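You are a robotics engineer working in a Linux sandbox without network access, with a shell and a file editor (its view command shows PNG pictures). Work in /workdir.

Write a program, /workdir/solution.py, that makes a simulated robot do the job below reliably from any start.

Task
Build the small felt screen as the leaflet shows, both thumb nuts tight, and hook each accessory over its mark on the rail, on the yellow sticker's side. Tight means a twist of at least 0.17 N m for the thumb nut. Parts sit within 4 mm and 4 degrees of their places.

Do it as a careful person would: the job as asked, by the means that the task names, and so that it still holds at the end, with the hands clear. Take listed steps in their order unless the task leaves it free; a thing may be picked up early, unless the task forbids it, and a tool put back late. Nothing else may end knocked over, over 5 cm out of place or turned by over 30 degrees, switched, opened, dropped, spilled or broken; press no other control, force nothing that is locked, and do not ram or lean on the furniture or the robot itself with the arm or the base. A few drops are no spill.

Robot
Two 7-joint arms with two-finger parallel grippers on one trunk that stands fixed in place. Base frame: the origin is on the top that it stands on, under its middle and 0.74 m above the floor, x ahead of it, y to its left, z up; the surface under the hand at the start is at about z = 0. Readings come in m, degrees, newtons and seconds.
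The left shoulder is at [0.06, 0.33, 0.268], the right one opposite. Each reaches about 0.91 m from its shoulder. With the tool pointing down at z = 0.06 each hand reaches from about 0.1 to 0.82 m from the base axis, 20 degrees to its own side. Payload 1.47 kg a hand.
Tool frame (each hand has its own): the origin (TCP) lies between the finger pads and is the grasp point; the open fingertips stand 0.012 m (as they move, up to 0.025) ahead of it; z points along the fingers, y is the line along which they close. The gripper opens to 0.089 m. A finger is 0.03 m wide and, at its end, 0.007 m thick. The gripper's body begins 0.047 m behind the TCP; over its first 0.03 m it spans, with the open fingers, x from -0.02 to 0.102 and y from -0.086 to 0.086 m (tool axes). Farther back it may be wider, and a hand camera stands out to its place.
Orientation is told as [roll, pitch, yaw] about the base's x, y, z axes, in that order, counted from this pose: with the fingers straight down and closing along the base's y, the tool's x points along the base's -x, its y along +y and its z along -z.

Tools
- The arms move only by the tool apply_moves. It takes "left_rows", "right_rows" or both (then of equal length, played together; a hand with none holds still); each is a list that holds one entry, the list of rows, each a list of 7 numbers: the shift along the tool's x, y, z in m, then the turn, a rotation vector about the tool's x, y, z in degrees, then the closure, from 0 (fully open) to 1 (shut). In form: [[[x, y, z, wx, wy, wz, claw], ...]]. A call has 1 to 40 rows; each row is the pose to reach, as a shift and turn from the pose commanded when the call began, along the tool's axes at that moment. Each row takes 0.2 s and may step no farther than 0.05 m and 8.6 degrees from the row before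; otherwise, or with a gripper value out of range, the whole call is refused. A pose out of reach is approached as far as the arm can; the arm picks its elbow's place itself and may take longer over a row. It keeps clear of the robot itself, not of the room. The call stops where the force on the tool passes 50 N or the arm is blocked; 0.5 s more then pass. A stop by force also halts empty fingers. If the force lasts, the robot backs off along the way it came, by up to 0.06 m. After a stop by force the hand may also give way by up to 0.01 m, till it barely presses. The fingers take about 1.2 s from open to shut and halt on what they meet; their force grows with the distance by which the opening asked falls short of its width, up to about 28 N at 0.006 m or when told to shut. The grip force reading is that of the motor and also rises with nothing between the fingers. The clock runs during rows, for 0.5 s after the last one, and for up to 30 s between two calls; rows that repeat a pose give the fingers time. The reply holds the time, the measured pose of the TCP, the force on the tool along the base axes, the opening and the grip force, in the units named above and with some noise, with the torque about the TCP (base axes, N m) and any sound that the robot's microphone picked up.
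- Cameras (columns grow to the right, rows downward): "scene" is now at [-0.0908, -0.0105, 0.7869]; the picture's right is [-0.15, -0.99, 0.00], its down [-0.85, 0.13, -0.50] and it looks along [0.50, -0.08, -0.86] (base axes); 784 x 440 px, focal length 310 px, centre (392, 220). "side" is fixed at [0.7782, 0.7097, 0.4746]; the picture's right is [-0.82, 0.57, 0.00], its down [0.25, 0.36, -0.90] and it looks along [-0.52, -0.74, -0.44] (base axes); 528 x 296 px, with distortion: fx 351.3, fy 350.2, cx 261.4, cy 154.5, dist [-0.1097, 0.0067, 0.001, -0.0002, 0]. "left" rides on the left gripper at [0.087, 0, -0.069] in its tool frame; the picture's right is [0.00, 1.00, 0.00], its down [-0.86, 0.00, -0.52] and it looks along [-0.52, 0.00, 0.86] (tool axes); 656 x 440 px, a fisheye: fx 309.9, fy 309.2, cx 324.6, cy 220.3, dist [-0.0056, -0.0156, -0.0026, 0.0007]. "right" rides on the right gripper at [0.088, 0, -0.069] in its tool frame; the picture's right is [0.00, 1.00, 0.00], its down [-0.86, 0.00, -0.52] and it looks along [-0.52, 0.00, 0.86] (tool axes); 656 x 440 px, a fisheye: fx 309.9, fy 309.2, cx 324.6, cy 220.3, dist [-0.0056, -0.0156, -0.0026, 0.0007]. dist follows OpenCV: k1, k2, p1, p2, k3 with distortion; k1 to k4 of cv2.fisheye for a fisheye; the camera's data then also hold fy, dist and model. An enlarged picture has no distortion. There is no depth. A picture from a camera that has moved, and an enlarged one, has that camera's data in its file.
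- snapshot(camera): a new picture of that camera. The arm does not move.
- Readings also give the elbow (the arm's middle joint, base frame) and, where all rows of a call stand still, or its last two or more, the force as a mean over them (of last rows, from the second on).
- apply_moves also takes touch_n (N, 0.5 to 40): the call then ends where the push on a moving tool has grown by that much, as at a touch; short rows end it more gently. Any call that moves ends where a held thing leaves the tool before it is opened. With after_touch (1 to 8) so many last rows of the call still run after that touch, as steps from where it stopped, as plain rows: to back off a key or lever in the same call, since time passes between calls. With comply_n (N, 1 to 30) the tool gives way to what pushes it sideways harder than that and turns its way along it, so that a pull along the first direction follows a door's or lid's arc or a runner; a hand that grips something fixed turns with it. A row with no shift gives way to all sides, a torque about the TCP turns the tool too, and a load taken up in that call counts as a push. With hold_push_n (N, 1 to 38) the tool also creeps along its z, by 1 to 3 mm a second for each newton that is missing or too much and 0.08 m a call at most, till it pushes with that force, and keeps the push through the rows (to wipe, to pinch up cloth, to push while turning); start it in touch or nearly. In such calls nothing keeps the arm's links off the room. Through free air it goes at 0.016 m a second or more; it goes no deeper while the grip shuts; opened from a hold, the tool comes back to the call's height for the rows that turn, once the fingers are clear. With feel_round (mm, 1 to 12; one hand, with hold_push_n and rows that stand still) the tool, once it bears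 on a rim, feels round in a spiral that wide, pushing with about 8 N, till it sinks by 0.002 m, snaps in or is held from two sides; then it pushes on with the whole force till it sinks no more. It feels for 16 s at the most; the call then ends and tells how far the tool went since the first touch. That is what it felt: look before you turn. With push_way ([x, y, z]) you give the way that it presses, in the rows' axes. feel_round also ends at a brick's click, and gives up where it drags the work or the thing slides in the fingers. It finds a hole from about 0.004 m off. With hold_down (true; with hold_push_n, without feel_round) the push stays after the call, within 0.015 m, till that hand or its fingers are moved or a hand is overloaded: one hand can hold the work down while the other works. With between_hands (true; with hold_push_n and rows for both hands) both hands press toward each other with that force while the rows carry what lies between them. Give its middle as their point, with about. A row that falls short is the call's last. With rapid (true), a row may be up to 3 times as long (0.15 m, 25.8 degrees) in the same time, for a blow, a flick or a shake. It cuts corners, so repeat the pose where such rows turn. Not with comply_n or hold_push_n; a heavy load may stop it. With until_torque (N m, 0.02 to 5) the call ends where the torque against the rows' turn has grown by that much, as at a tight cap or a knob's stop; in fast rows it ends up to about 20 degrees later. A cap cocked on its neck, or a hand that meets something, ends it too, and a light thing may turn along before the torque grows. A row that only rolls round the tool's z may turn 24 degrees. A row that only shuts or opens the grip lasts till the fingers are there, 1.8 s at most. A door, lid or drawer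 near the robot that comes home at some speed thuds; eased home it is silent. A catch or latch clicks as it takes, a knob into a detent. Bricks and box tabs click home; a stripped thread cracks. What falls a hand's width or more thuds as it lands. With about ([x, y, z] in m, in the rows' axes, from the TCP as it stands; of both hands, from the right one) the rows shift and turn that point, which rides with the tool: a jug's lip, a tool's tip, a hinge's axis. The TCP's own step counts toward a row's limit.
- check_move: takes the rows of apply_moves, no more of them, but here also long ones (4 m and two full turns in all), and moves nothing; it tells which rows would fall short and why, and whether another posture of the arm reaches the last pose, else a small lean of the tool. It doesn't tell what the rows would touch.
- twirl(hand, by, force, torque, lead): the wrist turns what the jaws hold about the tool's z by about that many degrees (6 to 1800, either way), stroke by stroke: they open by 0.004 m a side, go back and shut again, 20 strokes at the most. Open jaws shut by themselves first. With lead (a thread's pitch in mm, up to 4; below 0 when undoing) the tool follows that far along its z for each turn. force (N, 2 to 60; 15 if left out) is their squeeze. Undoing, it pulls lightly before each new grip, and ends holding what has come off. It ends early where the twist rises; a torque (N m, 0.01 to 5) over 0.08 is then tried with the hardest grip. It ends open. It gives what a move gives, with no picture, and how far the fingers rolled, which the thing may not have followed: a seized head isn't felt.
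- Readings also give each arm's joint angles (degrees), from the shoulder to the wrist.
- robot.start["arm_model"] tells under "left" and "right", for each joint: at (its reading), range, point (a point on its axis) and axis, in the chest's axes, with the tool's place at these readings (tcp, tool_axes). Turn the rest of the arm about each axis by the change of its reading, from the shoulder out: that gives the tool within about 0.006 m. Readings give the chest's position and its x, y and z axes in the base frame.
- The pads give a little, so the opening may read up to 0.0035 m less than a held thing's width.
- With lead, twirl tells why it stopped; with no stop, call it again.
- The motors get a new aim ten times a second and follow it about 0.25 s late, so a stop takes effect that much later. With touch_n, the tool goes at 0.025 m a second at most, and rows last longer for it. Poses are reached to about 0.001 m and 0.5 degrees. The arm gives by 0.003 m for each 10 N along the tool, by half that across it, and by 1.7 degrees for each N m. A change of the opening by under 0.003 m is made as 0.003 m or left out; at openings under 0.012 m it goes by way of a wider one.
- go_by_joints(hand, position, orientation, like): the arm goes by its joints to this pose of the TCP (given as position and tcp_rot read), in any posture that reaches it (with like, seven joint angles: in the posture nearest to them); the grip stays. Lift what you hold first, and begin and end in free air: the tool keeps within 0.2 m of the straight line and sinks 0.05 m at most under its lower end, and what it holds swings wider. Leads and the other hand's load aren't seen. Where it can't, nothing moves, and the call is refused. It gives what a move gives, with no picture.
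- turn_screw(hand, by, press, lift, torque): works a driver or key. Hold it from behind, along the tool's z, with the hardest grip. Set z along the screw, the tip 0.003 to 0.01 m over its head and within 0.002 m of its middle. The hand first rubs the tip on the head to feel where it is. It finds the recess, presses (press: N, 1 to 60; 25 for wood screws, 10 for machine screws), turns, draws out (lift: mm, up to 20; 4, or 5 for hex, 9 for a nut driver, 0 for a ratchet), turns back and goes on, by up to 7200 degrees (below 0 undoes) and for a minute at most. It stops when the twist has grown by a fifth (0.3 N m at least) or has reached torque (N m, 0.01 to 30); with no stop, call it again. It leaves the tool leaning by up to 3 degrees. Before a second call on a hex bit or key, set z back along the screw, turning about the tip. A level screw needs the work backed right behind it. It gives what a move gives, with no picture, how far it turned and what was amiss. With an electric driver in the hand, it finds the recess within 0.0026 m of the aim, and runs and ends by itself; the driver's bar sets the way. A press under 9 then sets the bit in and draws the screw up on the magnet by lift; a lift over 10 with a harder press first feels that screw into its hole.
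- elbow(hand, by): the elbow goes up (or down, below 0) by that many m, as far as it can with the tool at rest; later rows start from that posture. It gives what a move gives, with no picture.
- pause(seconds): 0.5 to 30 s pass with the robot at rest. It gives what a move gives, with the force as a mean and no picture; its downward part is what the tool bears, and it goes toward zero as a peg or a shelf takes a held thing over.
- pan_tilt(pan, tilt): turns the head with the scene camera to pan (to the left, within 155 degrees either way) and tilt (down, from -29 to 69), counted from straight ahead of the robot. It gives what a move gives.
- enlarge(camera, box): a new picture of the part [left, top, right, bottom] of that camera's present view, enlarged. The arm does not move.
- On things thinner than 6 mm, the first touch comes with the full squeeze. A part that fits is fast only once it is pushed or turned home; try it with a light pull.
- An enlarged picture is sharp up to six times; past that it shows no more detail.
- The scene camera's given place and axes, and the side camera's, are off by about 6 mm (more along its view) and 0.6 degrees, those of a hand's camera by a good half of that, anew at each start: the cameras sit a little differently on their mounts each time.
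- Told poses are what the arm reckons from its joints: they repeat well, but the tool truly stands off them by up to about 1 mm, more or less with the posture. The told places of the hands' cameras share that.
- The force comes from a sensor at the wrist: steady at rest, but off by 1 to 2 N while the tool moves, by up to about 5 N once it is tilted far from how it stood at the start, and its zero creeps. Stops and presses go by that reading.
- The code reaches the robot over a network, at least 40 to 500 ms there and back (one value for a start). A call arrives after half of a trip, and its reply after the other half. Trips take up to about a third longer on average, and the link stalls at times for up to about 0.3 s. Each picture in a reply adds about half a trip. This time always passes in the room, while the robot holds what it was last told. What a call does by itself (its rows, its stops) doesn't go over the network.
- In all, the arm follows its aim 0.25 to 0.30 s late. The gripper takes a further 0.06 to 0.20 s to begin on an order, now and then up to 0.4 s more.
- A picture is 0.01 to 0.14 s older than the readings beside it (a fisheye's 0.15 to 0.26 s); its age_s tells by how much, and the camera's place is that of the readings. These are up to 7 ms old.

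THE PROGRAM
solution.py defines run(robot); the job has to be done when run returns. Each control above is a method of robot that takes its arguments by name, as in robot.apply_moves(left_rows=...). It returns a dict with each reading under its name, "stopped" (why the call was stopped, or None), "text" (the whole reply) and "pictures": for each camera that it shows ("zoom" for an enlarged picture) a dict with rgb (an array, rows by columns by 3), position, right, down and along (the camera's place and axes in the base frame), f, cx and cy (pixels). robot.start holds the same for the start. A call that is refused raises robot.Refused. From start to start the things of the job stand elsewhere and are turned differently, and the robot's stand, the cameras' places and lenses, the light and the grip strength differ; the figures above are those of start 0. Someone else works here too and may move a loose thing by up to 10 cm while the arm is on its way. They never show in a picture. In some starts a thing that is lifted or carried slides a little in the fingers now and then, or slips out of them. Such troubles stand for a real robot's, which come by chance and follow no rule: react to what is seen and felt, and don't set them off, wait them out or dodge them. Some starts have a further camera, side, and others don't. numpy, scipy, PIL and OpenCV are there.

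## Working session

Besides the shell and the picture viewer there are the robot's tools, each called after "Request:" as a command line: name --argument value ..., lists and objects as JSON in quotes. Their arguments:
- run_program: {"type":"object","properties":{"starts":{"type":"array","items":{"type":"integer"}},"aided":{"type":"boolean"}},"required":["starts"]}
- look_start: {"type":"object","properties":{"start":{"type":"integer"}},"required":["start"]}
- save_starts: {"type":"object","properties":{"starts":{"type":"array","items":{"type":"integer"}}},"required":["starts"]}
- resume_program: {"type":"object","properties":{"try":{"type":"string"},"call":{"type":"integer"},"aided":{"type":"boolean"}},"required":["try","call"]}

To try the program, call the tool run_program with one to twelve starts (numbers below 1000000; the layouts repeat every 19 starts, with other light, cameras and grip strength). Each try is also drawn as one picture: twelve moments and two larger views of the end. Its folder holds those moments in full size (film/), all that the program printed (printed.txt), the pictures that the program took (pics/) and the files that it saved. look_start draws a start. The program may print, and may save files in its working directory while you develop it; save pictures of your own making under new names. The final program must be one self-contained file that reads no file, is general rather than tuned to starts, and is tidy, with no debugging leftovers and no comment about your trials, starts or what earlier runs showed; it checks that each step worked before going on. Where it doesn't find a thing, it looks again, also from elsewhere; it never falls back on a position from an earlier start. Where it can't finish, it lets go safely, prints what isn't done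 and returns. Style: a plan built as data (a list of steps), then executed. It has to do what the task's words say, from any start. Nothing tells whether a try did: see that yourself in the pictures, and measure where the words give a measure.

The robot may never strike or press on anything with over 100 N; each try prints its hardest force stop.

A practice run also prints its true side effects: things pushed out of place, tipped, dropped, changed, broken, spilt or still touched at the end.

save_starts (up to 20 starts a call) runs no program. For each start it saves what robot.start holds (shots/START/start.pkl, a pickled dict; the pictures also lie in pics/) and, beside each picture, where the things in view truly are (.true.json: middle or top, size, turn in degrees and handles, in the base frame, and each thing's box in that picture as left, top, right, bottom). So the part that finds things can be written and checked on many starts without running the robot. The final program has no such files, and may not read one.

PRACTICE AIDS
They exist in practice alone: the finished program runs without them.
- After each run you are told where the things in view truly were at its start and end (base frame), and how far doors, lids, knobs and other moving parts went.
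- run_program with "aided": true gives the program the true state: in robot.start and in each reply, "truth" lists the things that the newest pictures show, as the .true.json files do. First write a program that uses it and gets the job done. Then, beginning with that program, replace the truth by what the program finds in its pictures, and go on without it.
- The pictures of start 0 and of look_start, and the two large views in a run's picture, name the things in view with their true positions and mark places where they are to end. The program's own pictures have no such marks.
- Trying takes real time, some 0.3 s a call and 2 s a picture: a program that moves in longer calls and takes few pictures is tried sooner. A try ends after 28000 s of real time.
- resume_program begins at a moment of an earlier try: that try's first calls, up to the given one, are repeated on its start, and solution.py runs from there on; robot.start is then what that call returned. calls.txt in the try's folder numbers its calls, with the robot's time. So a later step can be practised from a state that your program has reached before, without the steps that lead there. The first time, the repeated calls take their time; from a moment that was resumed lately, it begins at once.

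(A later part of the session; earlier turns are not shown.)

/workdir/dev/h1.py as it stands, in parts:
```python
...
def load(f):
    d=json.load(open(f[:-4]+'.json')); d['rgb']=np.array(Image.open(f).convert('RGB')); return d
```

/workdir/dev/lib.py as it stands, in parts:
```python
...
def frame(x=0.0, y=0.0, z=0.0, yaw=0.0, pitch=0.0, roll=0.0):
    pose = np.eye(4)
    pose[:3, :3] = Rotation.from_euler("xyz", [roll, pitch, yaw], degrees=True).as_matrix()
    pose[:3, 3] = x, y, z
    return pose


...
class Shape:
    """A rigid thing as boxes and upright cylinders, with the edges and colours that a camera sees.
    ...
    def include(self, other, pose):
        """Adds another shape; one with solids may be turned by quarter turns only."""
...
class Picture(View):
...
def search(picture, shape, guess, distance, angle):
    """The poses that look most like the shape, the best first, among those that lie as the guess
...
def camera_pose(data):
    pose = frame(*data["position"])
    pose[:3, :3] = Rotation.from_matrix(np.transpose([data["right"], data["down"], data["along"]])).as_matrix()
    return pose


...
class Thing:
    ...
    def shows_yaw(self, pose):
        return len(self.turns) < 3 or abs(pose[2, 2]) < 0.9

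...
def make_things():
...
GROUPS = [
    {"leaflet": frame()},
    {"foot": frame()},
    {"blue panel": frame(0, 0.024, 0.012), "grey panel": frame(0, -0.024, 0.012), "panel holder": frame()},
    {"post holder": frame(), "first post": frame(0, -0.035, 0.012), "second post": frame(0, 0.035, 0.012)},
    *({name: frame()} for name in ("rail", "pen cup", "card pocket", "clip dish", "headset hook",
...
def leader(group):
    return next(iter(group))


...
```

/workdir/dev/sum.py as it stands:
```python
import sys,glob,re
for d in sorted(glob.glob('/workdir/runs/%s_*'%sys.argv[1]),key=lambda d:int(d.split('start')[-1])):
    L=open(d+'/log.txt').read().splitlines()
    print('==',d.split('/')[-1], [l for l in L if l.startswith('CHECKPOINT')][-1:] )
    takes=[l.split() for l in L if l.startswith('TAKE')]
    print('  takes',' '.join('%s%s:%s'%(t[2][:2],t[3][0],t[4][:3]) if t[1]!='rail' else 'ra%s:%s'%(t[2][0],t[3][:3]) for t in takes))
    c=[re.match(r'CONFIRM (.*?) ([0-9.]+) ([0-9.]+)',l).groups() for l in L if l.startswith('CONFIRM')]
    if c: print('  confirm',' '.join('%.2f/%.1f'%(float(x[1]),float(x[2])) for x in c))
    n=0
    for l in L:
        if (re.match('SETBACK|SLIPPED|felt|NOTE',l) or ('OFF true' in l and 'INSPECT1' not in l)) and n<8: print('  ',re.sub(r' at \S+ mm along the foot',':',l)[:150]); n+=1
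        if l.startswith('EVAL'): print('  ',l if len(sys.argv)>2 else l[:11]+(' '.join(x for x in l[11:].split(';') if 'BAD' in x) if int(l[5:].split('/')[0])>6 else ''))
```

Request:
run_program --starts '[43,44,45,46,47,48,49,50,51,53,55,56]' --aided true

```text
start 43: the program ran to its end; ended at 1775 s after 814 calls; force stops 0; side effects: none; picture: runs/040_start43/film.png
truly, at the start (base frame, m): screen foot middle [0.347, -0.035, 0.016], turned -93.0 degrees; grooved post middle [0.268, -0.439, 0.101], turned -99.0 degrees; grooved post middle [0.337, -0.45, 0.101], turned -99.0 degrees; grey felt panel middle [0.408, -0.367, 0.045], turned -6.0 degrees; blue felt panel middle [0.413, -0.319, 0.045], turned -6.0 degrees; top rail middle [0.435, -0.05, 0.007], turned -90.0 degrees; pen cup middle [0.443, 0.309, 0.047], turned 146.0 degrees; card pocket middle [0.557, 0.295, 0.034], turned -99.0 degrees; clip dish middle [0.107, 0.081, 0.027], turned 132.0 degrees; headset hook middle [0.335, 0.335, 0.037], turned -16.0 degrees; thumb nut middle [0.249, 0.204, 0.011], turned -163.0 degrees; thumb nut middle [0.367, 0.255, 0.011], turned 54.0 degrees; leaflet middle [0.621, 0.007, 0.133], turned -106.0 degrees; panel holder middle [0.411, -0.343, 0.014], turned -96.0 degrees; post holder middle [0.302, -0.444, 0.014], turned -99.0 degrees
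truly, at the end (base frame, m): screen foot middle [0.347, -0.035, 0.016], turned -93.0 degrees; grooved post middle [0.35, -0.186, 0.099], turned -94.0 degrees; grooved post middle [0.368, 0.113, 0.099], turned -94.0 degrees; grey felt panel middle [0.359, -0.036, 0.065], turned -93.0 degrees; blue felt panel middle [0.359, -0.036, 0.131], turned -93.0 degrees; top rail middle [0.36, -0.035, 0.172], turned -93.0 degrees; pen cup middle [0.347, 0.063, 0.135], turned -93.0 degrees; card pocket middle [0.347, -0.004, 0.148], turned -93.0 degrees; clip dish middle [0.335, -0.064, 0.155], turned -93.0 degrees; headset hook middle [0.332, -0.129, 0.145], turned -93.0 degrees; thumb nut middle [0.368, 0.113, 0.19], turned -129.0 degrees; thumb nut middle [0.35, -0.186, 0.19], turned 86.0 degrees

start 44: the program ran to its end; ended at 1388 s after 759 calls; force stops 0; side effects: none; picture: runs/040_start44/film.png
truly, at the start (base frame, m): screen foot middle [0.231, -0.066, 0.016], turned -98.0 degrees; grooved post middle [0.261, -0.436, 0.101], turned -61.0 degrees; grooved post middle [0.322, -0.402, 0.101], turned -61.0 degrees; grey felt panel middle [0.395, -0.322, 0.045], turned 0.0 degrees; blue felt panel middle [0.395, -0.274, 0.045], turned 0.0 degrees; top rail middle [0.435, -0.098, 0.007], turned -127.0 degrees; pen cup middle [0.29, 0.381, 0.047], turned 19.0 degrees; card pocket middle [0.483, 0.359, 0.034], turned 53.0 degrees; clip dish middle [0.251, 0.268, 0.027], turned -118.0 degrees; headset hook middle [0.445, 0.162, 0.037], turned 175.0 degrees; thumb nut middle [0.36, 0.407, 0.011], turned 75.0 degrees; thumb nut middle [0.435, 0.075, 0.011], turned -122.0 degrees; panel holder middle [0.395, -0.298, 0.014], turned -90.0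 degrees; leaflet middle [0.664, -0.009, 0.133], turned -89.0 degrees; post holder middle [0.292, -0.419, 0.014], turned -61.0 degrees
truly, at the end (base frame, m): screen foot middle [0.231, -0.066, 0.016], turned -98.0 degrees; grooved post middle [0.221, -0.215, 0.099], turned -99.0 degrees; grooved post middle [0.265, 0.081, 0.099], turned -99.0 degrees; grey felt panel middle [0.244, -0.067, 0.065], turned 82.0 degrees; blue felt panel middle [0.243, -0.067, 0.131], turned 82.0 degrees; top rail middle [0.243, -0.067, 0.172], turned -98.0 degrees; pen cup middle [0.238, 0.03, 0.135], turned -98.0 degrees; card pocket middle [0.234, -0.032, 0.148], turned -98.0 degrees; clip dish middle [0.216, -0.095, 0.155], turned -98.0 degrees; headset hook middle [0.207, -0.159, 0.145], turned -98.0 degrees; thumb nut middle [0.265, 0.081, 0.19], turned 100.0 degrees; thumb nut middle [0.22, -0.215, 0.19], turned -148.0 degrees

start 45: the program ran to its end; ended at 1638 s after 770 calls; force stops 0; side effects: none; picture: runs/040_start45/film.png
truly, at the start (base frame, m): screen foot middle [0.272, -0.054, 0.016], turned 61.0 degrees; grooved post middle [0.251, -0.404, 0.101], turned -105.0 degrees; grooved post middle [0.319, -0.422, 0.101], turned -105.0 degrees; grey felt panel middle [0.462, -0.337, 0.045], turned -3.0 degrees; blue felt panel middle [0.465, -0.289, 0.045], turned -3.0 degrees; top rail middle [0.447, -0.059, 0.007], turned -90.0 degrees; pen cup middle [0.435, 0.181, 0.047], turned 127.0 degrees; card pocket middle [0.306, 0.275, 0.034], turned -137.0 degrees; clip dish middle [0.324, 0.186, 0.027], turned 73.0 degrees; headset hook middle [0.579, 0.303, 0.037], turned 98.0 degrees; thumb nut middle [0.496, 0.088, 0.011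], turned -137.0 degrees; thumb nut middle [0.402, 0.291, 0.011], turned 83.0 degrees; panel holder middle [0.464, -0.313, 0.014], turned -93.0 degrees; leaflet middle [0.639, -0.04, 0.133], turned -89.0 degrees; post holder middle [0.285, -0.413, 0.014], turned -105.0 degrees
truly, at the end (base frame, m): screen foot middle [0.272, -0.054, 0.016], turned 61.0 degrees; grooved post middle [0.334, 0.083, 0.099], turned 60.0 degrees; grooved post middle [0.189, -0.179, 0.099], turned 60.0 degrees; grey felt panel middle [0.261, -0.048, 0.065], turned 61.0 degrees; blue felt panel middle [0.261, -0.048, 0.131], turned 61.0 degrees; top rail middle [0.261, -0.048, 0.172], turned -119.0 degrees; pen cup middle [0.231, -0.141, 0.135], turned 61.0 degrees; card pocket middle [0.258, -0.083, 0.148], turned 61.0 degrees; clip dish middle [0.297, -0.03, 0.155], turned 61.0 degrees; headset hook middle [0.327, 0.025, 0.145], turned 61.0 degrees; thumb nut middle [0.189, -0.179, 0.19], turned 81.0 degrees; thumb nut middle [0.334, 0.083, 0.19], turned -96.0 degrees
rail at +0 mm along the foot: the rail is not where it was

start 46: the program ran to its end; ended at 1659 s after 777 calls; force stops 0; side effects: none; picture: runs/040_start46/film.png
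truly, at the start (base frame, m): screen foot middle [0.189, 0.04, 0.016], turned -99.0 degrees; grooved post middle [0.203, -0.301, 0.101], turned -122.0 degrees; grooved post middle [0.262, -0.338, 0.101], turned -122.0 degrees; grey felt panel middle [0.422, -0.227, 0.045], turned 1.0 degrees; blue felt panel middle [0.421, -0.179, 0.045], turned 1.0 degrees; top rail middle [0.515, 0.093, 0.007], turned 90.0 degrees; pen cup middle [0.337, 0.344, 0.047], turned -148.0 degrees; card pocket middle [0.384, 0.076, 0.034], turned -48.0 degrees; clip dish middle [0.242, 0.392, 0.027], turned -31.0 degrees; headset hook middle [0.359, 0.228, 0.037], turned 62.0 degrees; thumb nut middle [0.491, 0.4, 0.011], turned 89.0 degrees; thumb nut middle [0.334, 0.443, 0.011], turned 35.0 degrees; panel holder middle [0.422, -0.203, 0.014], turned -89.0 degrees; leaflet middle [0.67, 0.09, 0.133], turned -92.0 degrees; post holder middle [0.233, -0.32, 0.014], turned -122.0 degrees
truly, at the end (base frame, m): screen foot middle [0.189, 0.04, 0.016], turned -99.0 degrees; grooved post middle [0.177, -0.11, 0.099], turned -100.0 degrees; grooved post middle [0.225, 0.187, 0.099], turned -100.0 degrees; grey felt panel middle [0.201, 0.039, 0.065], turned 81.0 degrees; blue felt panel middle [0.201, 0.038, 0.131], turned -99.0 degrees; top rail middle [0.201, 0.038, 0.172], turned -99.0 degrees; pen cup middle [0.198, 0.137, 0.135], turned -99.0 degrees; card pocket middle [0.192, 0.073, 0.148], turned -99.0 degrees; clip dish middle [0.174, 0.01, 0.155], turned -99.0 degrees; headset hook middle [0.164, -0.053, 0.145], turned -99.0 degrees; thumb nut middle [0.225, 0.187, 0.19], turned 116.0 degrees; thumb nut middle [0.177, -0.11, 0.19], turned -146.0 degrees

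start 47: the program ran to its end; ended at 1835 s after 1208 calls; force stops 0; side effects: none; picture: runs/040_start47/film.png
truly, at the start (base frame, m): screen foot middle [0.236, -0.055, 0.016], turned -120.0 degrees; grooved post middle [0.355, -0.441, 0.101], turned -114.0 degrees; grooved post middle [0.419, -0.47, 0.101], turned -114.0 degrees; grey felt panel middle [0.392, -0.334, 0.045], turned -10.0 degrees; blue felt panel middle [0.4, -0.287, 0.045], turned -10.0 degrees; top rail middle [0.468, -0.061, 0.007], turned -108.0 degrees; pen cup middle [0.511, 0.343, 0.047], turned 125.0 degrees; card pocket middle [0.27, 0.27, 0.034], turned -33.0 degrees; clip dish middle [0.179, 0.376, 0.027], turned -3.0 degrees; headset hook middle [0.42, 0.193, 0.037], turned -166.0 degrees; thumb nut middle [0.231, 0.172, 0.011], turned -177.0 degrees; thumb nut middle [0.123, 0.191, 0.011], turned -63.0 degrees; leaflet middle [0.667, 0.0, 0.133], turned -88.0 degrees; panel holder middle [0.396, -0.311, 0.014], turned -100.0 degrees
truly, at the end (base frame, m): screen foot middle [0.236, -0.055, 0.016], turned -120.0 degrees; grooved post middle [0.172, -0.191, 0.099], turned 59.0 degrees; grooved post middle [0.321, 0.068, 0.099], turned 59.0 degrees; grey felt panel middle [0.247, -0.062, 0.065], turned 60.0 degrees; blue felt panel middle [0.247, -0.061, 0.131], turned 60.0 degrees; top rail middle [0.248, -0.061, 0.172], turned 60.0 degrees; pen cup middle [0.279, 0.03, 0.135], turned -120.0 degrees; card pocket middle [0.251, -0.028, 0.148], turned -120.0 degrees; clip dish middle [0.212, -0.078, 0.155], turned -120.0 degrees; headset hook middle [0.181, -0.133, 0.145], turned -120.0 degrees; thumb nut middle [0.321, 0.068, 0.19], turned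 -173.0 degrees; thumb nut middle [0.172, -0.191, 0.19], turned -57.0 degrees

start 48: the program ran to its end; ended at 2019 s after 1085 calls; force stops 0; side effects: none; picture: runs/040_start48/film.png
truly, at the start (base frame, m): screen foot middle [0.185, -0.072, 0.016], turned -77.0 degrees; grooved post middle [0.185, -0.389, 0.101], turned -115.0 degrees; grooved post middle [0.248, -0.419, 0.101], turned -115.0 degrees; grey felt panel middle [0.395, -0.329, 0.045], turned 0.0 degrees; blue felt panel middle [0.395, -0.281, 0.045], turned 0.0 degrees; top rail middle [0.378, -0.037, 0.007], turned -96.0 degrees; pen cup middle [0.322, 0.187, 0.047], turned 147.0 degrees; card pocket middle [0.185, 0.162, 0.034], turned 110.0 degrees; clip dish middle [0.454, 0.195, 0.027], turned -55.0 degrees; headset hook middle [0.461, 0.06, 0.037], turned -13.0 degrees; thumb nut middle [0.472, -0.068, 0.011], turned -25.0 degrees; thumb nut middle [0.21, 0.401, 0.011], turned -89.0 degrees; panel holder middle [0.395, -0.305, 0.014], turned -90.0 degrees; leaflet middle [0.663, 0.003, 0.133], turned -89.0 degrees; post holder middle [0.216, -0.404, 0.014], turned -115.0 degrees
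truly, at the end (base frame, m): screen foot middle [0.183, -0.073, 0.016], turned -78.0 degrees; grooved post middle [0.227, -0.217, 0.099], turned -79.0 degrees; grooved post middle [0.164, 0.076, 0.099], turned 102.0 degrees; grey felt panel middle [0.195, -0.07, 0.065], turned -78.0 degrees; blue felt panel middle [0.195, -0.07, 0.131], turned -78.0 degrees; top rail middle [0.196, -0.071, 0.172], turned -77.0 degrees; pen cup middle [0.156, 0.019, 0.135], turned -77.0 degrees; card pocket middle [0.175, -0.044, 0.148], turned -77.0 degrees; clip dish middle [0.181, -0.108, 0.155], turned -77.0 degrees; headset hook middle [0.194, -0.167, 0.145], turned -77.0 degrees; thumb nut middle [0.164, 0.076, 0.19], turned 53.0 degrees; thumb nut middle [0.227, -0.217, 0.19], turned 177.0 degrees
rail at +0 mm along the foot: the rail slipped out of the fingers
nut at -150 mm along the foot: the first nut is not where it was

start 49: the program ran to its end; ended at 1521 s after 825 calls; force stops 0; side effects: none; picture: runs/040_start49/film.png
truly, at the start (base frame, m): screen foot middle [0.371, -0.044, 0.016], turned -91.0 degrees; grooved post middle [0.227, -0.447, 0.101], turned -56.0 degrees; grooved post middle [0.285, -0.407, 0.101], turned -56.0 degrees; grey felt panel middle [0.502, -0.338, 0.045], turned 22.0 degrees; blue felt panel middle [0.484, -0.294, 0.045], turned 22.0 degrees; top rail middle [0.499, 0.052, 0.007], turned 81.0 degrees; pen cup middle [0.214, 0.353, 0.047], turned -88.0 degrees; card pocket middle [0.342, 0.219, 0.034], turned 137.0 degrees; clip dish middle [0.517, 0.292, 0.027], turned -123.0 degrees; headset hook middle [0.228, -0.096, 0.037], turned -123.0 degrees; thumb nut middle [0.086, 0.129, 0.011],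 turned -158.0 degrees; thumb nut middle [0.325, 0.305, 0.011], turned -59.0 degrees; panel holder middle [0.493, -0.316, 0.014], turned -68.0 degrees; post holder middle [0.256, -0.427, 0.014], turned -56.0 degrees; leaflet middle [0.656, 0.007, 0.133], turned -89.0 degrees; leaflet middle [0.896, -0.29, 0.133], turned 90.0 degrees
truly, at the end (base frame, m): screen foot middle [0.371, -0.044, 0.016], turned -91.0 degrees; grooved post middle [0.38, -0.194, 0.099], turned 88.0 degrees; grooved post middle [0.387, 0.105, 0.099], turned 88.0 degrees; grey felt panel middle [0.383, -0.044, 0.065], turned -91.0 degrees; blue felt panel middle [0.383, -0.044, 0.131], turned -91.0 degrees; top rail middle [0.383, -0.044, 0.172], turned 89.0 degrees; pen cup middle [0.367, 0.052, 0.135], turned -91.0 degrees; card pocket middle [0.37, -0.013, 0.148], turned -91.0 degrees; clip dish middle [0.36, -0.075, 0.155], turned -91.0 degrees; headset hook middle [0.359, -0.14, 0.145], turned -91.0 degrees; thumb nut middle [0.38, -0.194, 0.19], turned 59.0 degrees; thumb nut middle [0.387, 0.105, 0.19], turned -116.0 degrees

start 50: the program ran to its end; ended at 2276 s after 2325 calls; force stops 0; side effects: screen nut0 is still touched; picture: runs/040_start50/film.png
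truly, at the start (base frame, m): screen foot middle [0.18, -0.012, 0.016], turned -97.0 degrees; grooved post middle [0.428, -0.372, 0.101], turned -114.0 degrees; grooved post middle [0.492, -0.401, 0.101], turned -114.0 degrees; grey felt panel middle [0.364, -0.269, 0.045], turned -2.0 degrees; blue felt panel middle [0.365, -0.221, 0.045], turned -2.0 degrees; top rail middle [0.371, -0.012, 0.007], turned -92.0 degrees; pen cup middle [0.281, 0.227, 0.047], turned -44.0 degrees; card pocket middle [0.394, 0.224, 0.034], turned 70.0 degrees; clip dish middle [0.335, 0.329, 0.027], turned 123.0 degrees; headset hook middle [0.499, 0.341, 0.037], turned -12.0 degrees; thumb nut middle [0.203, 0.234, 0.011], turned -122.0 degrees; thumb nut middle [0.483, 0.089, 0.011], turned 69.0 degrees; panel holder middle [0.364, -0.245, 0.014], turned -92.0 degrees; leaflet middle [0.67, -0.061, 0.133], turned -92.0 degrees; post holder middle [0.46, -0.386, 0.014], turned -114.0 degrees
truly, at the end (base frame, m): screen foot middle [0.179, -0.013, 0.016], turned -97.0 degrees; grooved post middle [0.174, -0.16, 0.115], turned -98.0 degrees; grooved post middle [0.209, 0.137, 0.1], turned 83.0 degrees; grey felt panel middle [0.192, -0.013, 0.067], turned 83.0 degrees; blue felt panel middle [0.192, -0.01, 0.133], turned 83.0 degrees; top rail middle [0.191, -0.007, 0.18], turned 84.0 degrees; pen cup middle [0.351, 0.091, 0.047], turned 0.0 degrees; card pocket middle [0.394, 0.224, 0.034], turned 70.0 degrees; clip dish middle [0.335, 0.329, 0.027], turned 123.0 degrees; headset hook middle [0.499, 0.341, 0.037], turned -12.0 degrees; thumb nut middle [0.174, -0.156, 0.208], turned 22.0 degrees; thumb nut middle [0.209, 0.142, 0.191], turned -79.0 degrees; panel holder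 middle [0.364, -0.245, 0.014], turned -92.0 degrees; post holder middle [0.46, -0.386, 0.014], turned -114.0 degrees
post at -150 mm along the foot: the first post slipped out of the fingers
nut at +150 mm along the foot: the second nut does not go in
nut at +150 mm along the foot: the second nut does not go in
nut at +150 mm along the foot: the second nut does not run down the thread
nut at +150 mm along the foot: the second nut does not run down the thread
nut at +150 mm along the foot: the second nut does not run down the thread
nut at +150 mm along the foot: the second nut does not run down the thread
nut at +150 mm along the foot: the left arm was stopped (out of reach)

start 51: the program ran to its end; ended at 1370 s after 728 calls; force stops 0; side effects: none; picture: runs/040_start51/film.png
truly, at the start (base frame, m): screen foot middle [0.317, -0.036, 0.016], turned 97.0 degrees; grooved post middle [0.374, -0.406, 0.101], turned -111.0 degrees; grooved post middle [0.439, -0.431, 0.101], turned -111.0 degrees; grey felt panel middle [0.339, -0.303, 0.045], turned 0.0 degrees; blue felt panel middle [0.339, -0.255, 0.045], turned 0.0 degrees; top rail middle [0.149, -0.011, 0.007], turned 78.0 degrees; pen cup middle [0.33, 0.33, 0.047], turned -125.0 degrees; card pocket middle [0.444, -0.019, 0.034], turned 168.0 degrees; clip dish middle [0.21, 0.245, 0.027], turned 39.0 degrees; headset hook middle [0.224, 0.379, 0.037], turned -147.0 degrees; thumb nut middle [0.433, 0.246, 0.011], turned -155.0 degrees; thumb nut middle [0.329, 0.251, 0.011], turned 150.0 degrees; leaflet middle [0.654, 0.002, 0.133], turned -90.0 degrees; panel holder middle [0.339, -0.279, 0.014], turned -90.0 degrees
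truly, at the end (base frame, m): screen foot middle [0.317, -0.036, 0.016], turned 97.0 degrees; grooved post middle [0.322, -0.187, 0.099], turned -84.0 degrees; grooved post middle [0.287, 0.111, 0.099], turned -84.0 degrees; grey felt panel middle [0.304, -0.038, 0.065], turned 97.0 degrees; blue felt panel middle [0.304, -0.039, 0.131], turned 97.0 degrees; top rail middle [0.304, -0.039, 0.172], turned -83.0 degrees; pen cup middle [0.333, -0.132, 0.135], turned 97.0 degrees; card pocket middle [0.322, -0.069, 0.148], turned 97.0 degrees; clip dish middle [0.322, -0.002, 0.155], turned 97.0 degrees; headset hook middle [0.315, 0.059, 0.145], turned 97.0 degrees; thumb nut middle [0.322, -0.187, 0.19], turned 63.0 degrees; thumb nut middle [0.287, 0.111, 0.19], turned -46.0 degrees

start 53: the program did not end by itself; ended at 54 s after 36 calls; force stops 0; side effects: none; picture: runs/040_start53/film.png
truly, at the start (base frame, m): screen foot middle [0.302, -0.214, 0.016], turned -86.0 degrees; grooved post middle [0.241, -0.636, 0.101], turned -107.0 degrees; grooved post middle [0.308, -0.657, 0.101], turned -107.0 degrees; grey felt panel middle [0.445, -0.532, 0.045], turned -4.0 degrees; blue felt panel middle [0.449, -0.484, 0.045], turned -4.0 degrees; top rail middle [0.422, -0.259, 0.007], turned -90.0 degrees; pen cup middle [0.421, 0.028, 0.047], turned -171.0 degrees; card pocket middle [0.487, -0.066, 0.034], turned -42.0 degrees; clip dish middle [0.092, -0.148, 0.027], turned 128.0 degrees; headset hook middle [0.151, 0.059, 0.037], turned -135.0 degrees; thumb nut middle [0.334, 0.009, 0.011], turned 118.0 degrees; thumb nut middle [0.398, -0.045, 0.011], turned 14.0 degrees; leaflet middle [0.672, -0.235, 0.133], turned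 -90.0 degrees; panel holder middle [0.447, -0.508, 0.014], turned -94.0 degrees; post holder middle [0.275, -0.647, 0.014], turned -107.0 degrees
truly, at the end (base frame, m): screen foot middle [0.302, -0.214, 0.016], turned -86.0 degrees; grooved post middle [0.241, -0.636, 0.101], turned -107.0 degrees; grooved post middle [0.308, -0.657, 0.101], turned -107.0 degrees; grey felt panel middle [0.445, -0.532, 0.045], turned -4.0 degrees; blue felt panel middle [0.449, -0.484, 0.045], turned -4.0 degrees; top rail middle [0.422, -0.259, 0.007], turned -90.0 degrees; pen cup middle [0.421, 0.028, 0.047], turned -171.0 degrees; card pocket middle [0.487, -0.066, 0.034], turned -42.0 degrees; clip dish middle [0.092, -0.148, 0.027], turned 128.0 degrees; headset hook middle [0.151, 0.059, 0.037], turned -135.0 degrees; thumb nut middle [0.334, 0.009, 0.011], turned 118.0 degrees; thumb nut middle [0.398, -0.045, 0.011], turned 14.0 degrees; post holder middle [0.275, -0.647, 0.014], turned -107.0 degrees

start 55: the program ran to its end; ended at 2303 s after 994 calls; force stops 0; side effects: none; picture: runs/040_start55/film.png
truly, at the start (base frame, m): screen foot middle [0.317, 0.039, 0.016], turned -88.0 degrees; grooved post middle [0.303, -0.352, 0.101], turned -83.0 degrees; grooved post middle [0.372, -0.344, 0.101], turned -83.0 degrees; grey felt panel middle [0.309, -0.24, 0.045], turned 14.0 degrees; blue felt panel middle [0.298, -0.193, 0.045], turned 14.0 degrees; top rail middle [0.429, 0.028, 0.007], turned -94.0 degrees; pen cup middle [0.402, 0.363, 0.047], turned -116.0 degrees; card pocket middle [0.216, 0.031, 0.034], turned 175.0 degrees; clip dish middle [0.171, 0.437, 0.027], turned 176.0 degrees; headset hook middle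 [0.51, 0.194, 0.037], turned -17.0 degrees; thumb nut middle [0.131, 0.129, 0.011], turned 121.0 degrees; thumb nut middle [0.418, 0.498, 0.011], turned -5.0 degrees; leaflet middle [0.663, 0.074, 0.133], turned -91.0 degrees; panel holder middle [0.304, -0.217, 0.014], turned -76.0 degrees; post holder middle [0.338, -0.348, 0.014], turned -83.0 degrees
truly, at the end (base frame, m): screen foot middle [0.317, 0.039, 0.016], turned -88.0 degrees; grooved post middle [0.334, -0.11, 0.099], turned 91.0 degrees; grooved post middle [0.325, 0.19, 0.099], turned 91.0 degrees; grey felt panel middle [0.33, 0.04, 0.065], turned -88.0 degrees; blue felt panel middle [0.33, 0.04, 0.131], turned -88.0 degrees; top rail middle [0.329, 0.041, 0.172], turned -88.0 degrees; pen cup middle [0.307, 0.134, 0.135], turned -88.0 degrees; card pocket middle [0.314, 0.07, 0.148], turned -88.0 degrees; clip dish middle [0.308, 0.009, 0.155], turned -88.0 degrees; headset hook middle [0.31, -0.057, 0.145], turned -88.0 degrees; thumb nut middle [0.334, -0.11, 0.19], turned -18.0 degrees; thumb nut middle [0.325, 0.19, 0.19], turned -145.0 degrees
nut at +150 mm along the foot: the second nut does not go in
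nut at +150 mm along the foot: the second nut does not go in
pen cup at -96 mm along the foot: the pen cup slipped out of the fingers

start 56: the program did not end by itself; ended at 58 s after 38 calls; force stops 0; side effects: none; picture: runs/040_start56/film.png
truly, at the start (base frame, m): screen foot middle [0.344, -0.09, 0.016], turned -96.0 degrees; grooved post middle [0.188, -0.484, 0.101], turned -83.0 degrees; grooved post middle [0.257, -0.476, 0.101], turned -83.0 degrees; grey felt panel middle [0.382, -0.363, 0.045], turned -1.0 degrees; blue felt panel middle [0.383, -0.315, 0.045], turned -1.0 degrees; top rail middle [0.199, -0.066, 0.007], turned -98.0 degrees; pen cup middle [0.4, 0.292, 0.047], turned -12.0 degrees; card pocket middle [0.179, 0.233, 0.034], turned -76.0 degrees; clip dish middle [0.47, 0.166, 0.027], turned 120.0 degrees; headset hook middle [0.274, 0.196, 0.037], turned -148.0 degrees; thumb nut middle [0.51, -0.091, 0.011], turned -23.0 degrees; thumb nut middle [0.481, 0.071, 0.011], turned -116.0 degrees; panel holder middle [0.382, -0.339, 0.014], turned -91.0 degrees; leaflet middle [0.663, -0.014, 0.133], turned -92.0 degrees
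truly, at the end (base frame, m): screen foot middle [0.344, -0.09, 0.016], turned -96.0 degrees; grooved post middle [0.188, -0.484, 0.101], turned -83.0 degrees; grooved post middle [0.257, -0.476, 0.101], turned -83.0 degrees; grey felt panel middle [0.382, -0.363, 0.045], turned -1.0 degrees; blue felt panel middle [0.383, -0.315, 0.045], turned -1.0 degrees; top rail middle [0.199, -0.066, 0.007], turned -98.0 degrees; pen cup middle [0.4, 0.292, 0.047], turned -12.0 degrees; card pocket middle [0.179, 0.233, 0.034], turned -76.0 degrees; clip dish middle [0.47, 0.166, 0.027], turned 120.0 degrees; headset hook middle [0.274, 0.196, 0.037], turned -148.0 degrees; thumb nut middle [0.51, -0.091, 0.011], turned -23.0 degrees; thumb nut middle [0.481, 0.071, 0.011], turned -116.0 degrees; leaflet middle [0.663, -0.014, 0.133], turned -92.0 degrees
```

```bash
cd /workdir; python3 dev/sum.py 040 2>&1 | cut -c1-220; for s in 53 56; do ls runs/040_start$s; cat runs/040_start$s/printed.txt | tail -20; tail -5 runs/040_start$s/calls.txt | cut -c1-300; done
```

```text
== 040_start43 ['CHECKPOINT step10 call 805']
  takes por:0.0 por:0.3 par:0.0 par:0.0 rar:2.9 nur:0.9 nul:0.9 pol:1.5 cul:1.3 hol:1.8 dil:6.2 dil:1.3
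  confirm 0.89/0.5 0.93/0.9 0.94/0.9 0.78/0.8 0.90/0.6 0.85/0.9 0.81/0.6 0.77/1.5 0.69/1.1 0.49/0.5 0.63/2.0
   INSPECT2 first nut 0.62 (367.1 253.7 6.7 | -1.05 -1.24 0.01) OFF true-est 0.0 1.2 -6.5 tilt 0/1.6
   NOTE perch (0.5 0.9 2.8 | -0.00 0.17 -0.18) [-0.2, -0.5, -0.9] True
   last look 0.53 (-0.7 -1.1 -0.2 | 0.00 0.01 -0.00) OFF true-est 1.8 2.2 -6.1 tilt 0/1.6
   NOTE slide first nut 16.2 (2.3 0.8 -6.4 | 0.75 0.59 0.01) true-est 0.4 0.1 0.2 tilt 2/0.9
   NOTE slide card pocket 21.5 (0.0 0.5 -3.1 | 0.43 -0.06 0.24) true-est 0.4 0.1 -0.2 tilt 1/0.6
   EVAL 11/11 
== 040_start44 ['CHECKPOINT step10 call 750']
  takes por:0.0 por:1.0 par:0.0 par:0.0 rar:0.5 nul:0.9 nur:0.9 pol:1.5 cul:2.3 hor:1.5 dir:1.3
  confirm 0.86/0.7 0.95/0.4 0.92/0.4 0.88/0.2 0.94/0.6 0.94/0.9 0.79/1.0 0.72/0.6 0.61/1.2 0.46/0.9 0.68/1.4
   INSPECT2 blue panel 0.84 (392.3 -298.4 1.0 | -0.07 0.01 -0.09) OFF true-est 2.6 0.4 -1.0 tilt 0/0.1
   NOTE slide first post 12.0 (-0.0 1.1 -13.3 | 0.12 0.13 0.10) true-est -0.5 0.4 0.5 tilt 0/0.4
   EVAL 11/11 
== 040_start45 ['CHECKPOINT step10 call 761']
  takes por:1.0 por:0.8 par:0.0 par:0.0 rar:0.5 rar:0.5 nur:0.9 nul:0.9 por:1.8 cur:1.3 hol:1.6 dir:1.3
  confirm 0.86/0.5 0.89/0.4 0.97/0.7 0.73/0.3 0.81/0.6 0.90/0.5 0.90/1.1 0.75/0.1 0.75/0.4 0.80/0.3 0.69/0.4
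   NOTE perch (0.2 -0.0 6.0 | -0.22 0.01 0.18) [-0.7, 0.4, -0.3] True
   last look 0.21 (-0.0 1.7 0.0 | -0.00 -0.00 0.22) OFF true-est -29.7 -6.2 -0.0 tilt 0/0.0
   SETBACK rail: the rail is not where it was
   felt [0.0035, -0.0009, -0.0033]
   NOTE slide card pocket 13.9 (-0.5 0.6 -3.0 | 0.48 0.29 -0.18) true-est -0.2 0.5 0.2 tilt 0/0.5
   NOTE slide clip dish 12.5 (-2.8 0.4 -4.6 | 0.38 -0.01 -0.18) true-est 0.2 0.9 0.9 tilt 0/0.4
   EVAL 11/11 
== 040_start46 ['CHECKPOINT step10 call 768']
  takes por:0.9 por:2.0 par:0.0 pal:0.0 rar:0.5 nul:0.9 nul:1.4 por:1.4 cul:1.3 hol:1.5 dil:3.3
  confirm 0.92/0.8 0.75/0.6 0.85/2.2 0.63/0.6 0.72/0.7 0.92/0.4 0.71/0.3 0.73/1.6 0.64/1.1 0.47/0.3 0.66/1.2
   NOTE hop refused left (195.4 195.2 118.7 | 180.00 -0.00 -9.88)
   NOTE hop refused right (197.8 188.1 280.6 | -180.00 -0.00 -9.90)
   NOTE hop refused right (197.8 188.1 280.6 | -180.00 -0.00 -9.90)
   NOTE perch (0.8 -0.2 3.5 | 0.03 0.06 -0.10) [0.2, -0.1, 0.4] True
   NOTE perch (0.3 0.1 2.4 | -0.16 0.07 -0.13) [0.1, 0.2, -0.3] True
   NOTE slide card pocket 11.1 (0.2 1.2 -4.0 | 1.97 0.31 -0.31) true-est -0.5 1.2 1.2 tilt 3/2.1
   EVAL 11/11 
== 040_start47 ['CHECKPOINT step10 call 1199']
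  takes por:0.0 por:1.0 par:0.0 par:0.0 ral:0.5 nur:1.0 nur:7.4 nur:1.1 por:2.3 cul:1.3 hor:1.4 dil:6.9 dir:1.3
  confirm 0.88/0.9 0.67/0.5 0.93/0.1 0.57/1.0 0.84/1.0 0.86/1.1 0.91/0.6 0.79/1.1 0.67/0.9 0.76/0.2 0.75/0.7
   felt [0.0, -0.0005, -0.0001]
   NOTE perch (0.6 -0.3 5.2 | -0.21 -0.11 0.19) [-0.3, -0.1, 0.4] True
   NOTE slide first nut 12.4 (-2.7 2.0 -3.2 | 0.31 0.92 -0.01) true-est 0.6 -0.5 0.1 tilt 1/0.8
   NOTE slide card pocket 27.2 (-1.1 0.2 -4.8 | 0.16 1.11 0.01) true-est -0.2 0.1 1.0 tilt 1/1.2
   NOTE slide headset hook 15.1 (1.5 -0.0 -3.3 | 0.27 -0.20 -0.22) true-est -0.4 0.1 0.6 tilt 1/0.4
   NOTE slide clip dish 15.7 (-2.7 0.3 -3.5 | 0.16 2.32 0.31) true-est 1.5 -0.3 0.1 tilt 3/2.4
   NOTE slide clip dish 14.7 (0.5 0.0 -4.7 | 0.55 -0.27 0.36) true-est -0.8 0.1 0.2 tilt 0/0.7
   EVAL 11/11 
== 040_start48 ['CHECKPOINT step10 call 1076']
  takes por:0.8 por:2.0 par:0.0 par:0.0 rar:0.5 rar:0.5 nul:0.9 nul:0.9 nul:7.4 nur:1.1 por:3.4 cur:1.3 hol:1.3 dil:1.3
  confirm 0.70/0.5 0.90/0.9 0.89/0.6 0.72/1.0 0.90/0.7 0.83/0.8 0.77/0.6 0.72/1.4 0.65/0.5 0.49/2.0 0.72/1.3
   felt [-0.0013, -0.0013, -0.0047]
   hold 0.62 (0.4 0.2 0.2 | -0.01 -0.01 0.00) sag 0.71 OFF true-est -0.4 -2.8 0.5 tilt 3/0.4
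   felt [-0.002, 0.0008, -0.0036]
   SLIPPED rail after 2.5 s (377.9 -37.9 31.0 | -0.10 -0.07 83.51) from (377.8 -37.6 0.4 | 0.00 -0.07 83.61)
   SETBACK rail: the rail slipped out of the fingers
   last look 0.0505 (0.2 -0.2 0.0 | 0.00 -0.00 0.00) OFF true-est 51.2 16.7 -0.3 tilt 0/0.0
   SETBACK nut: the first nut is not where it was
   EVAL 11/11 
== 040_start49 ['CHECKPOINT step10 call 816']
  takes por:0.3 por:0.9 par:0.0 par:0.0 rar:0.5 nur:1.6 nul:7.1 nur:0.9 por:4.8 cul:4.6 hol:1.4 dil:1.3
  confirm 0.89/0.9 0.91/0.6 0.92/0.2 0.72/0.9 0.88/1.2 0.76/0.6 0.81/0.3 0.73/1.4 0.74/1.7 0.82/0.9 0.72/0.2
   NOTE slide pen cup 11.7 (3.1 1.6 -7.4 | 0.63 -1.68 -0.40) true-est 0.1 -1.1 0.4 tilt 2/1.8
   NOTE slide clip dish 10.0 (1.1 0.7 -4.5 | 0.20 0.16 0.22) true-est 0.8 -0.8 0.7 tilt 0/0.2
   EVAL 11/11 
== 040_start50 ['CHECKPOINT step5 call 556']
  takes por:0.0 por:0.0 por:0.9 par:0.0 pal:0.0 rar:0.5 nul:0.9 cur:6.5 nur:5.5 nur:0.9 nul:1.4 nul:1.9 nul:1.9 nul:1.8 nul:2.2
  confirm 0.85/0.2 0.94/0.2 0.98/1.1 0.80/0.4 0.92/0.6 0.87/0.6
   SLIPPED first post after 2.3 s (491.8 -400.5 51.1 | -0.10 0.08 66.39) from (491.8 -400.3 11.7 | -0.10 0.08 66.39)
   SETBACK post: the first post slipped out of the fingers
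   hold 0.71 (0.6 -0.7 0.1 | -0.17 -0.20 0.01) sag 2.62 OFF true-est -0.3 1.1 -2.7 tilt 0/0.5
   hold 0.76 (-0.0 -0.8 0.0 | -0.25 0.03 -0.04) sag 2.72 OFF true-est -0.1 0.4 -2.9 tilt 0/0.3
   felt [-0.0005, -0.0005, -0.0001]
   hold 0.66 (0.2 0.6 0.1 | -0.04 -0.06 0.03) sag 2.66 OFF true-est -0.1 -0.3 -2.9 tilt 0/0.1
   felt [0.0014, 0.001, -0.0003]
   hold 0.66 (0.5 -0.2 -0.1 | 0.00 -0.19 0.02) sag 2.73 OFF true-est -0.1 0.5 -2.7 tilt 1/0.8
   EVAL 2/11 B
== 040_start51 ['CHECKPOINT step10 call 719']
  takes por:0.0 por:0.0 par:0.4 par:4.2 rar:0.5 nul:0.9 nur:1.2 pol:1.4 cul:1.3 hol:3.5 dil:5.1
  confirm 0.85/0.8 0.90/0.7 0.95/0.2 0.84/1.2 0.93/0.6 0.85/0.5 0.79/0.4 0.76/0.1 0.73/0.6 0.50/0.6 0.72/1.3
   EVAL 11/11 
== 040_start53 []
  takes 
== 040_start55 ['CHECKPOINT step10 call 985']
  takes por:0.0 por:0.2 pal:0.0 pal:0.3 ral:0.5 nul:0.9 nur:6.2 nur:0.9 nul:0.9 por:1.5 cul:1.3 cul:9.7 cul:1.3 hol:1.7 dil:4.4
  confirm 0.84/0.8 0.78/0.7 0.97/0.3 0.76/0.6 0.90/0.3 0.85/0.5 0.77/0.2 0.75/2.6 0.70/0.8 0.82/0.6 0.64/3.0
   INSPECT2 second nut 0.63 (133.0 130.8 -6.3 | 0.27 -2.45 -0.00) OFF true-est -1.2 -1.7 6.5 tilt 0/2.5
   NOTE perch (1.6 0.2 2.6 | -0.03 -0.15 -0.18) [-0.7, 1.0, -1.3] True
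   last look 0.66 (0.3 0.2 -0.0 | -0.01 0.00 -0.00) OFF true-est -3.0 -0.4 6.4 tilt 0/2.5
   NOTE slide second nut 18.6 (-1.9 0.1 5.2 | -0.10 1.95 -0.01) true-est 0.3 0.2 1.3 tilt 2/1.7
   felt [-0.0006, 0.0012, 0.0]
   felt [0.0001, -0.002, -0.0002]
   felt [0.0013, 0.0002, -0.0001]
   SETBACK nut: the second nut does not go in
   EVAL 11/11 
== 040_start56 []
  takes 
calls.txt
film
film.png
log.txt
pics
printed.txt
solution.py
32 48.7 s snapshot
33 50.1 s go_by_joints
34 52.3 s go_by_joints
35 53.4 s apply_moves
36 53.7 s snapshot
calls.txt
film
film.png
log.txt
pics
printed.txt
solution.py
34 53.1 s snapshot
35 54.6 s go_by_joints
36 56.1 s go_by_joints
37 57.4 s apply_moves
38 57.6 s snapshot
```

```bash
cd /workdir && free -m; cat /sys/fs/cgroup/memory.max /sys/fs/cgroup/memory.peak /sys/fs/cgroup/memory.events 2>/dev/null; tail -8 runs/040_start53/log.txt | cut -c1-200; tail -8 runs/040_start56/log.txt | cut -c1-200; ls runs/040_start53/pics; ls -la --time-style=full-iso runs/040_start*/log.txt runs/040_start*/solution.py | awk '{print $7,$9}' | sort; du -sh runs; df -h /workdir | tail -1
```

```text
               total        used        free      shared  buff/cache   available
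Mem:            3984         376        2889          13         960        3608
Swap:              0           0           0
  go_by_joints left  (342.7 48.2 400.4 | 180.00 -22.00 -44.90) [0.5, 0.3, -0.1] 0.0887 
  apply_moves left  (343.3 46.5 399.4 | -179.90 -22.00 -45.00) [1.0, 0.1, 0.2] 0.0887 
pick out leaflet 0.8 (673.1 -248.1 0.0 | -0.00 -0.02 -92.29)
pick out foot 1.18 (305.6 -216.4 0.0 | -0.01 0.00 -85.42)
pick out blue panel 1.34 (439.0 -510.9 0.0 | 0.00 -0.00 -5.87)
pick out post holder 0.15 (301.1 -638.4 0.0 | -0.00 -0.04 159.88)
pick out post holder 0.0931 (283.4 -681.5 0.0 | 0.00 -0.01 156.58)
pick out post holder 0.0885 (267.0 -642.1 0.0 | 0.02 0.02 71.97)
travel left (342.8 47.2 400.0 | 180.00 -22.00 -45.00) gap 0.1
  go_by_joints left  (415.3 144.8 400.2 | -179.70 -22.00 -27.70) [0.0, 0.0, -0.1] 0.0887 
  go_by_joints left  (342.4 46.9 399.8 | -179.80 -22.00 -44.80) [-0.1, -0.1, 0.0] 0.0887 
  apply_moves left  (342.6 47.1 399.7 | -179.80 -22.00 -45.30) [-0.1, -0.2, -0.2] 0.0887 
pick out leaflet 0.85 (658.5 -7.9 0.0 | 0.00 0.01 -90.15)
pick out foot 1.29 (344.4 -87.1 0.0 | 0.00 0.01 -96.31)
pick out blue panel 1.82 (385.1 -340.5 0.0 | 0.00 -0.00 -1.40)
pick out post holder 0.37 (225.1 -483.6 0.0 | 0.02 -0.01 -83.23)
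000_left.json
000_left.png
000_right.json
000_right.png
000_scene.json
000_scene.png
000_side.json
000_side.png
014_right.json
014_right.png
019_right.json
019_right.png
024_right.json
024_right.png
035_left.json
035_left.png
040_left.json
040_left.png
045_left.json
045_left.png
13:04:44.606391892 runs/040_start43/solution.py
13:04:46.369778723 runs/040_start50/solution.py
13:04:47.549590717 runs/040_start46/solution.py
13:04:47.665528190 runs/040_start45/solution.py
13:05:11.384784325 runs/040_start44/solution.py
13:05:16.568154313 runs/040_start56/solution.py
13:05:16.666495003 runs/040_start53/solution.py
13:05:18.162172833 runs/040_start47/solution.py
13:05:44.482672909 runs/040_start49/solution.py
13:05:48.417035973 runs/040_start48/solution.py
13:05:48.903273086 runs/040_start51/solution.py
13:05:49.785259111 runs/040_start55/solution.py
13:07:14.547276698 runs/040_start56/log.txt
13:07:17.663276830 runs/040_start53/log.txt
13:32:39.955341037 runs/040_start51/log.txt
13:32:46.859341329 runs/040_start44/log.txt
13:34:29.395345653 runs/040_start49/log.txt
13:35:01.875347023 runs/040_start45/log.txt
13:35:24.123347962 runs/040_start46/log.txt
13:36:07.527349792 runs/040_start43/log.txt
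13:39:56.911359467 runs/040_start47/log.txt
13:40:57.223362011 runs/040_start48/log.txt
13:43:25.087368248 runs/040_start55/log.txt
13:57:06.695402902 runs/040_start50/log.txt
7.0G	runs
/dev/vda        252G  8.5G   73G  11% /
```

```bash
cd /workdir && (dmesg 2>/dev/null | grep -iE "oom|killed" | tail -5); cat > /tmp/mem.py <<'EOF'
import sys,resource,time,tracemalloc,pickle,json,glob; sys.path.insert(0,'/workdir/dev')
from h3 import *
pics=[]
for f in sorted(glob.glob('/workdir/runs/040_start53/pics/0[1-9]*.json')):
    d=json.load(open(f)); d['rgb']=cv2.imread(f[:-4]+'png')[:,:,::-1]; pics.append(Picture(d,camera_pose(d)))
things=make_things()
print('base',resource.getrusage(0).ru_maxrss//1024)
tracemalloc.start()
for g in GROUPS:
    if len(g)==1: shape=things[leader(g)].shape
    else:
        shape=Shape()
        for n,p in g.items(): shape.include(things[n].shape,p)
    out=[]
    for p in pics:
        tracemalloc.reset_peak(); t=time.process_time()
        list(itertools.islice(search(p,shape,frame(.42,-.1),.7,180*things[leader(g)].shows_yaw(frame())),3))
        out.append('%dMB/%.1fs'%(tracemalloc.get_traced_memory()[1]>>20,time.process_time()-t))
    print(leader(g),*out)
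print(resource.getrusage(0).ru_maxrss//1024)
EOF
python3 /tmp/mem.py
```

```text
base 128
leaflet 53MB/0.4s 59MB/0.4s 66MB/0.4s 72MB/0.3s 79MB/0.4s 59MB/0.2s
foot 86MB/0.4s 86MB/0.3s 86MB/0.3s 56MB/0.2s 86MB/0.3s 85MB/0.3s
blue panel 88MB/0.3s 90MB/0.3s 78MB/0.2s 123MB/0.7s 110MB/0.6s 67MB/0.1s
post holder 103MB/0.7s 108MB/0.6s 112MB/0.4s 116MB/0.5s 121MB/0.5s 125MB/0.4s
rail 959MB/9.1s 992MB/9.6s 738MB/6.6s 1404MB/14.1s 1018MB/8.8s 897MB/8.1s
pen cup 125MB/0.2s 125MB/0.2s 125MB/0.2s 126MB/0.3s 126MB/0.3s 125MB/0.2s
card pocket 125MB/0.3s 125MB/0.2s 125MB/0.2s 125MB/0.2s 125MB/0.2s 125MB/0.2s
clip dish 125MB/0.2s 125MB/0.3s 125MB/0.3s 95MB/0.0s 125MB/0.3s 125MB/0.3s
headset hook 95MB/0.0s 125MB/0.2s 125MB/0.2s 95MB/0.0s 95MB/0.0s 125MB/0.2s
first nut 129MB/0.4s 130MB/0.4s 128MB/0.4s 131MB/0.4s 130MB/0.4s 129MB/0.4s
second nut 129MB/0.4s 130MB/0.4s 128MB/0.4s 131MB/0.4s 130MB/0.4s 129MB/0.4s
1589
```

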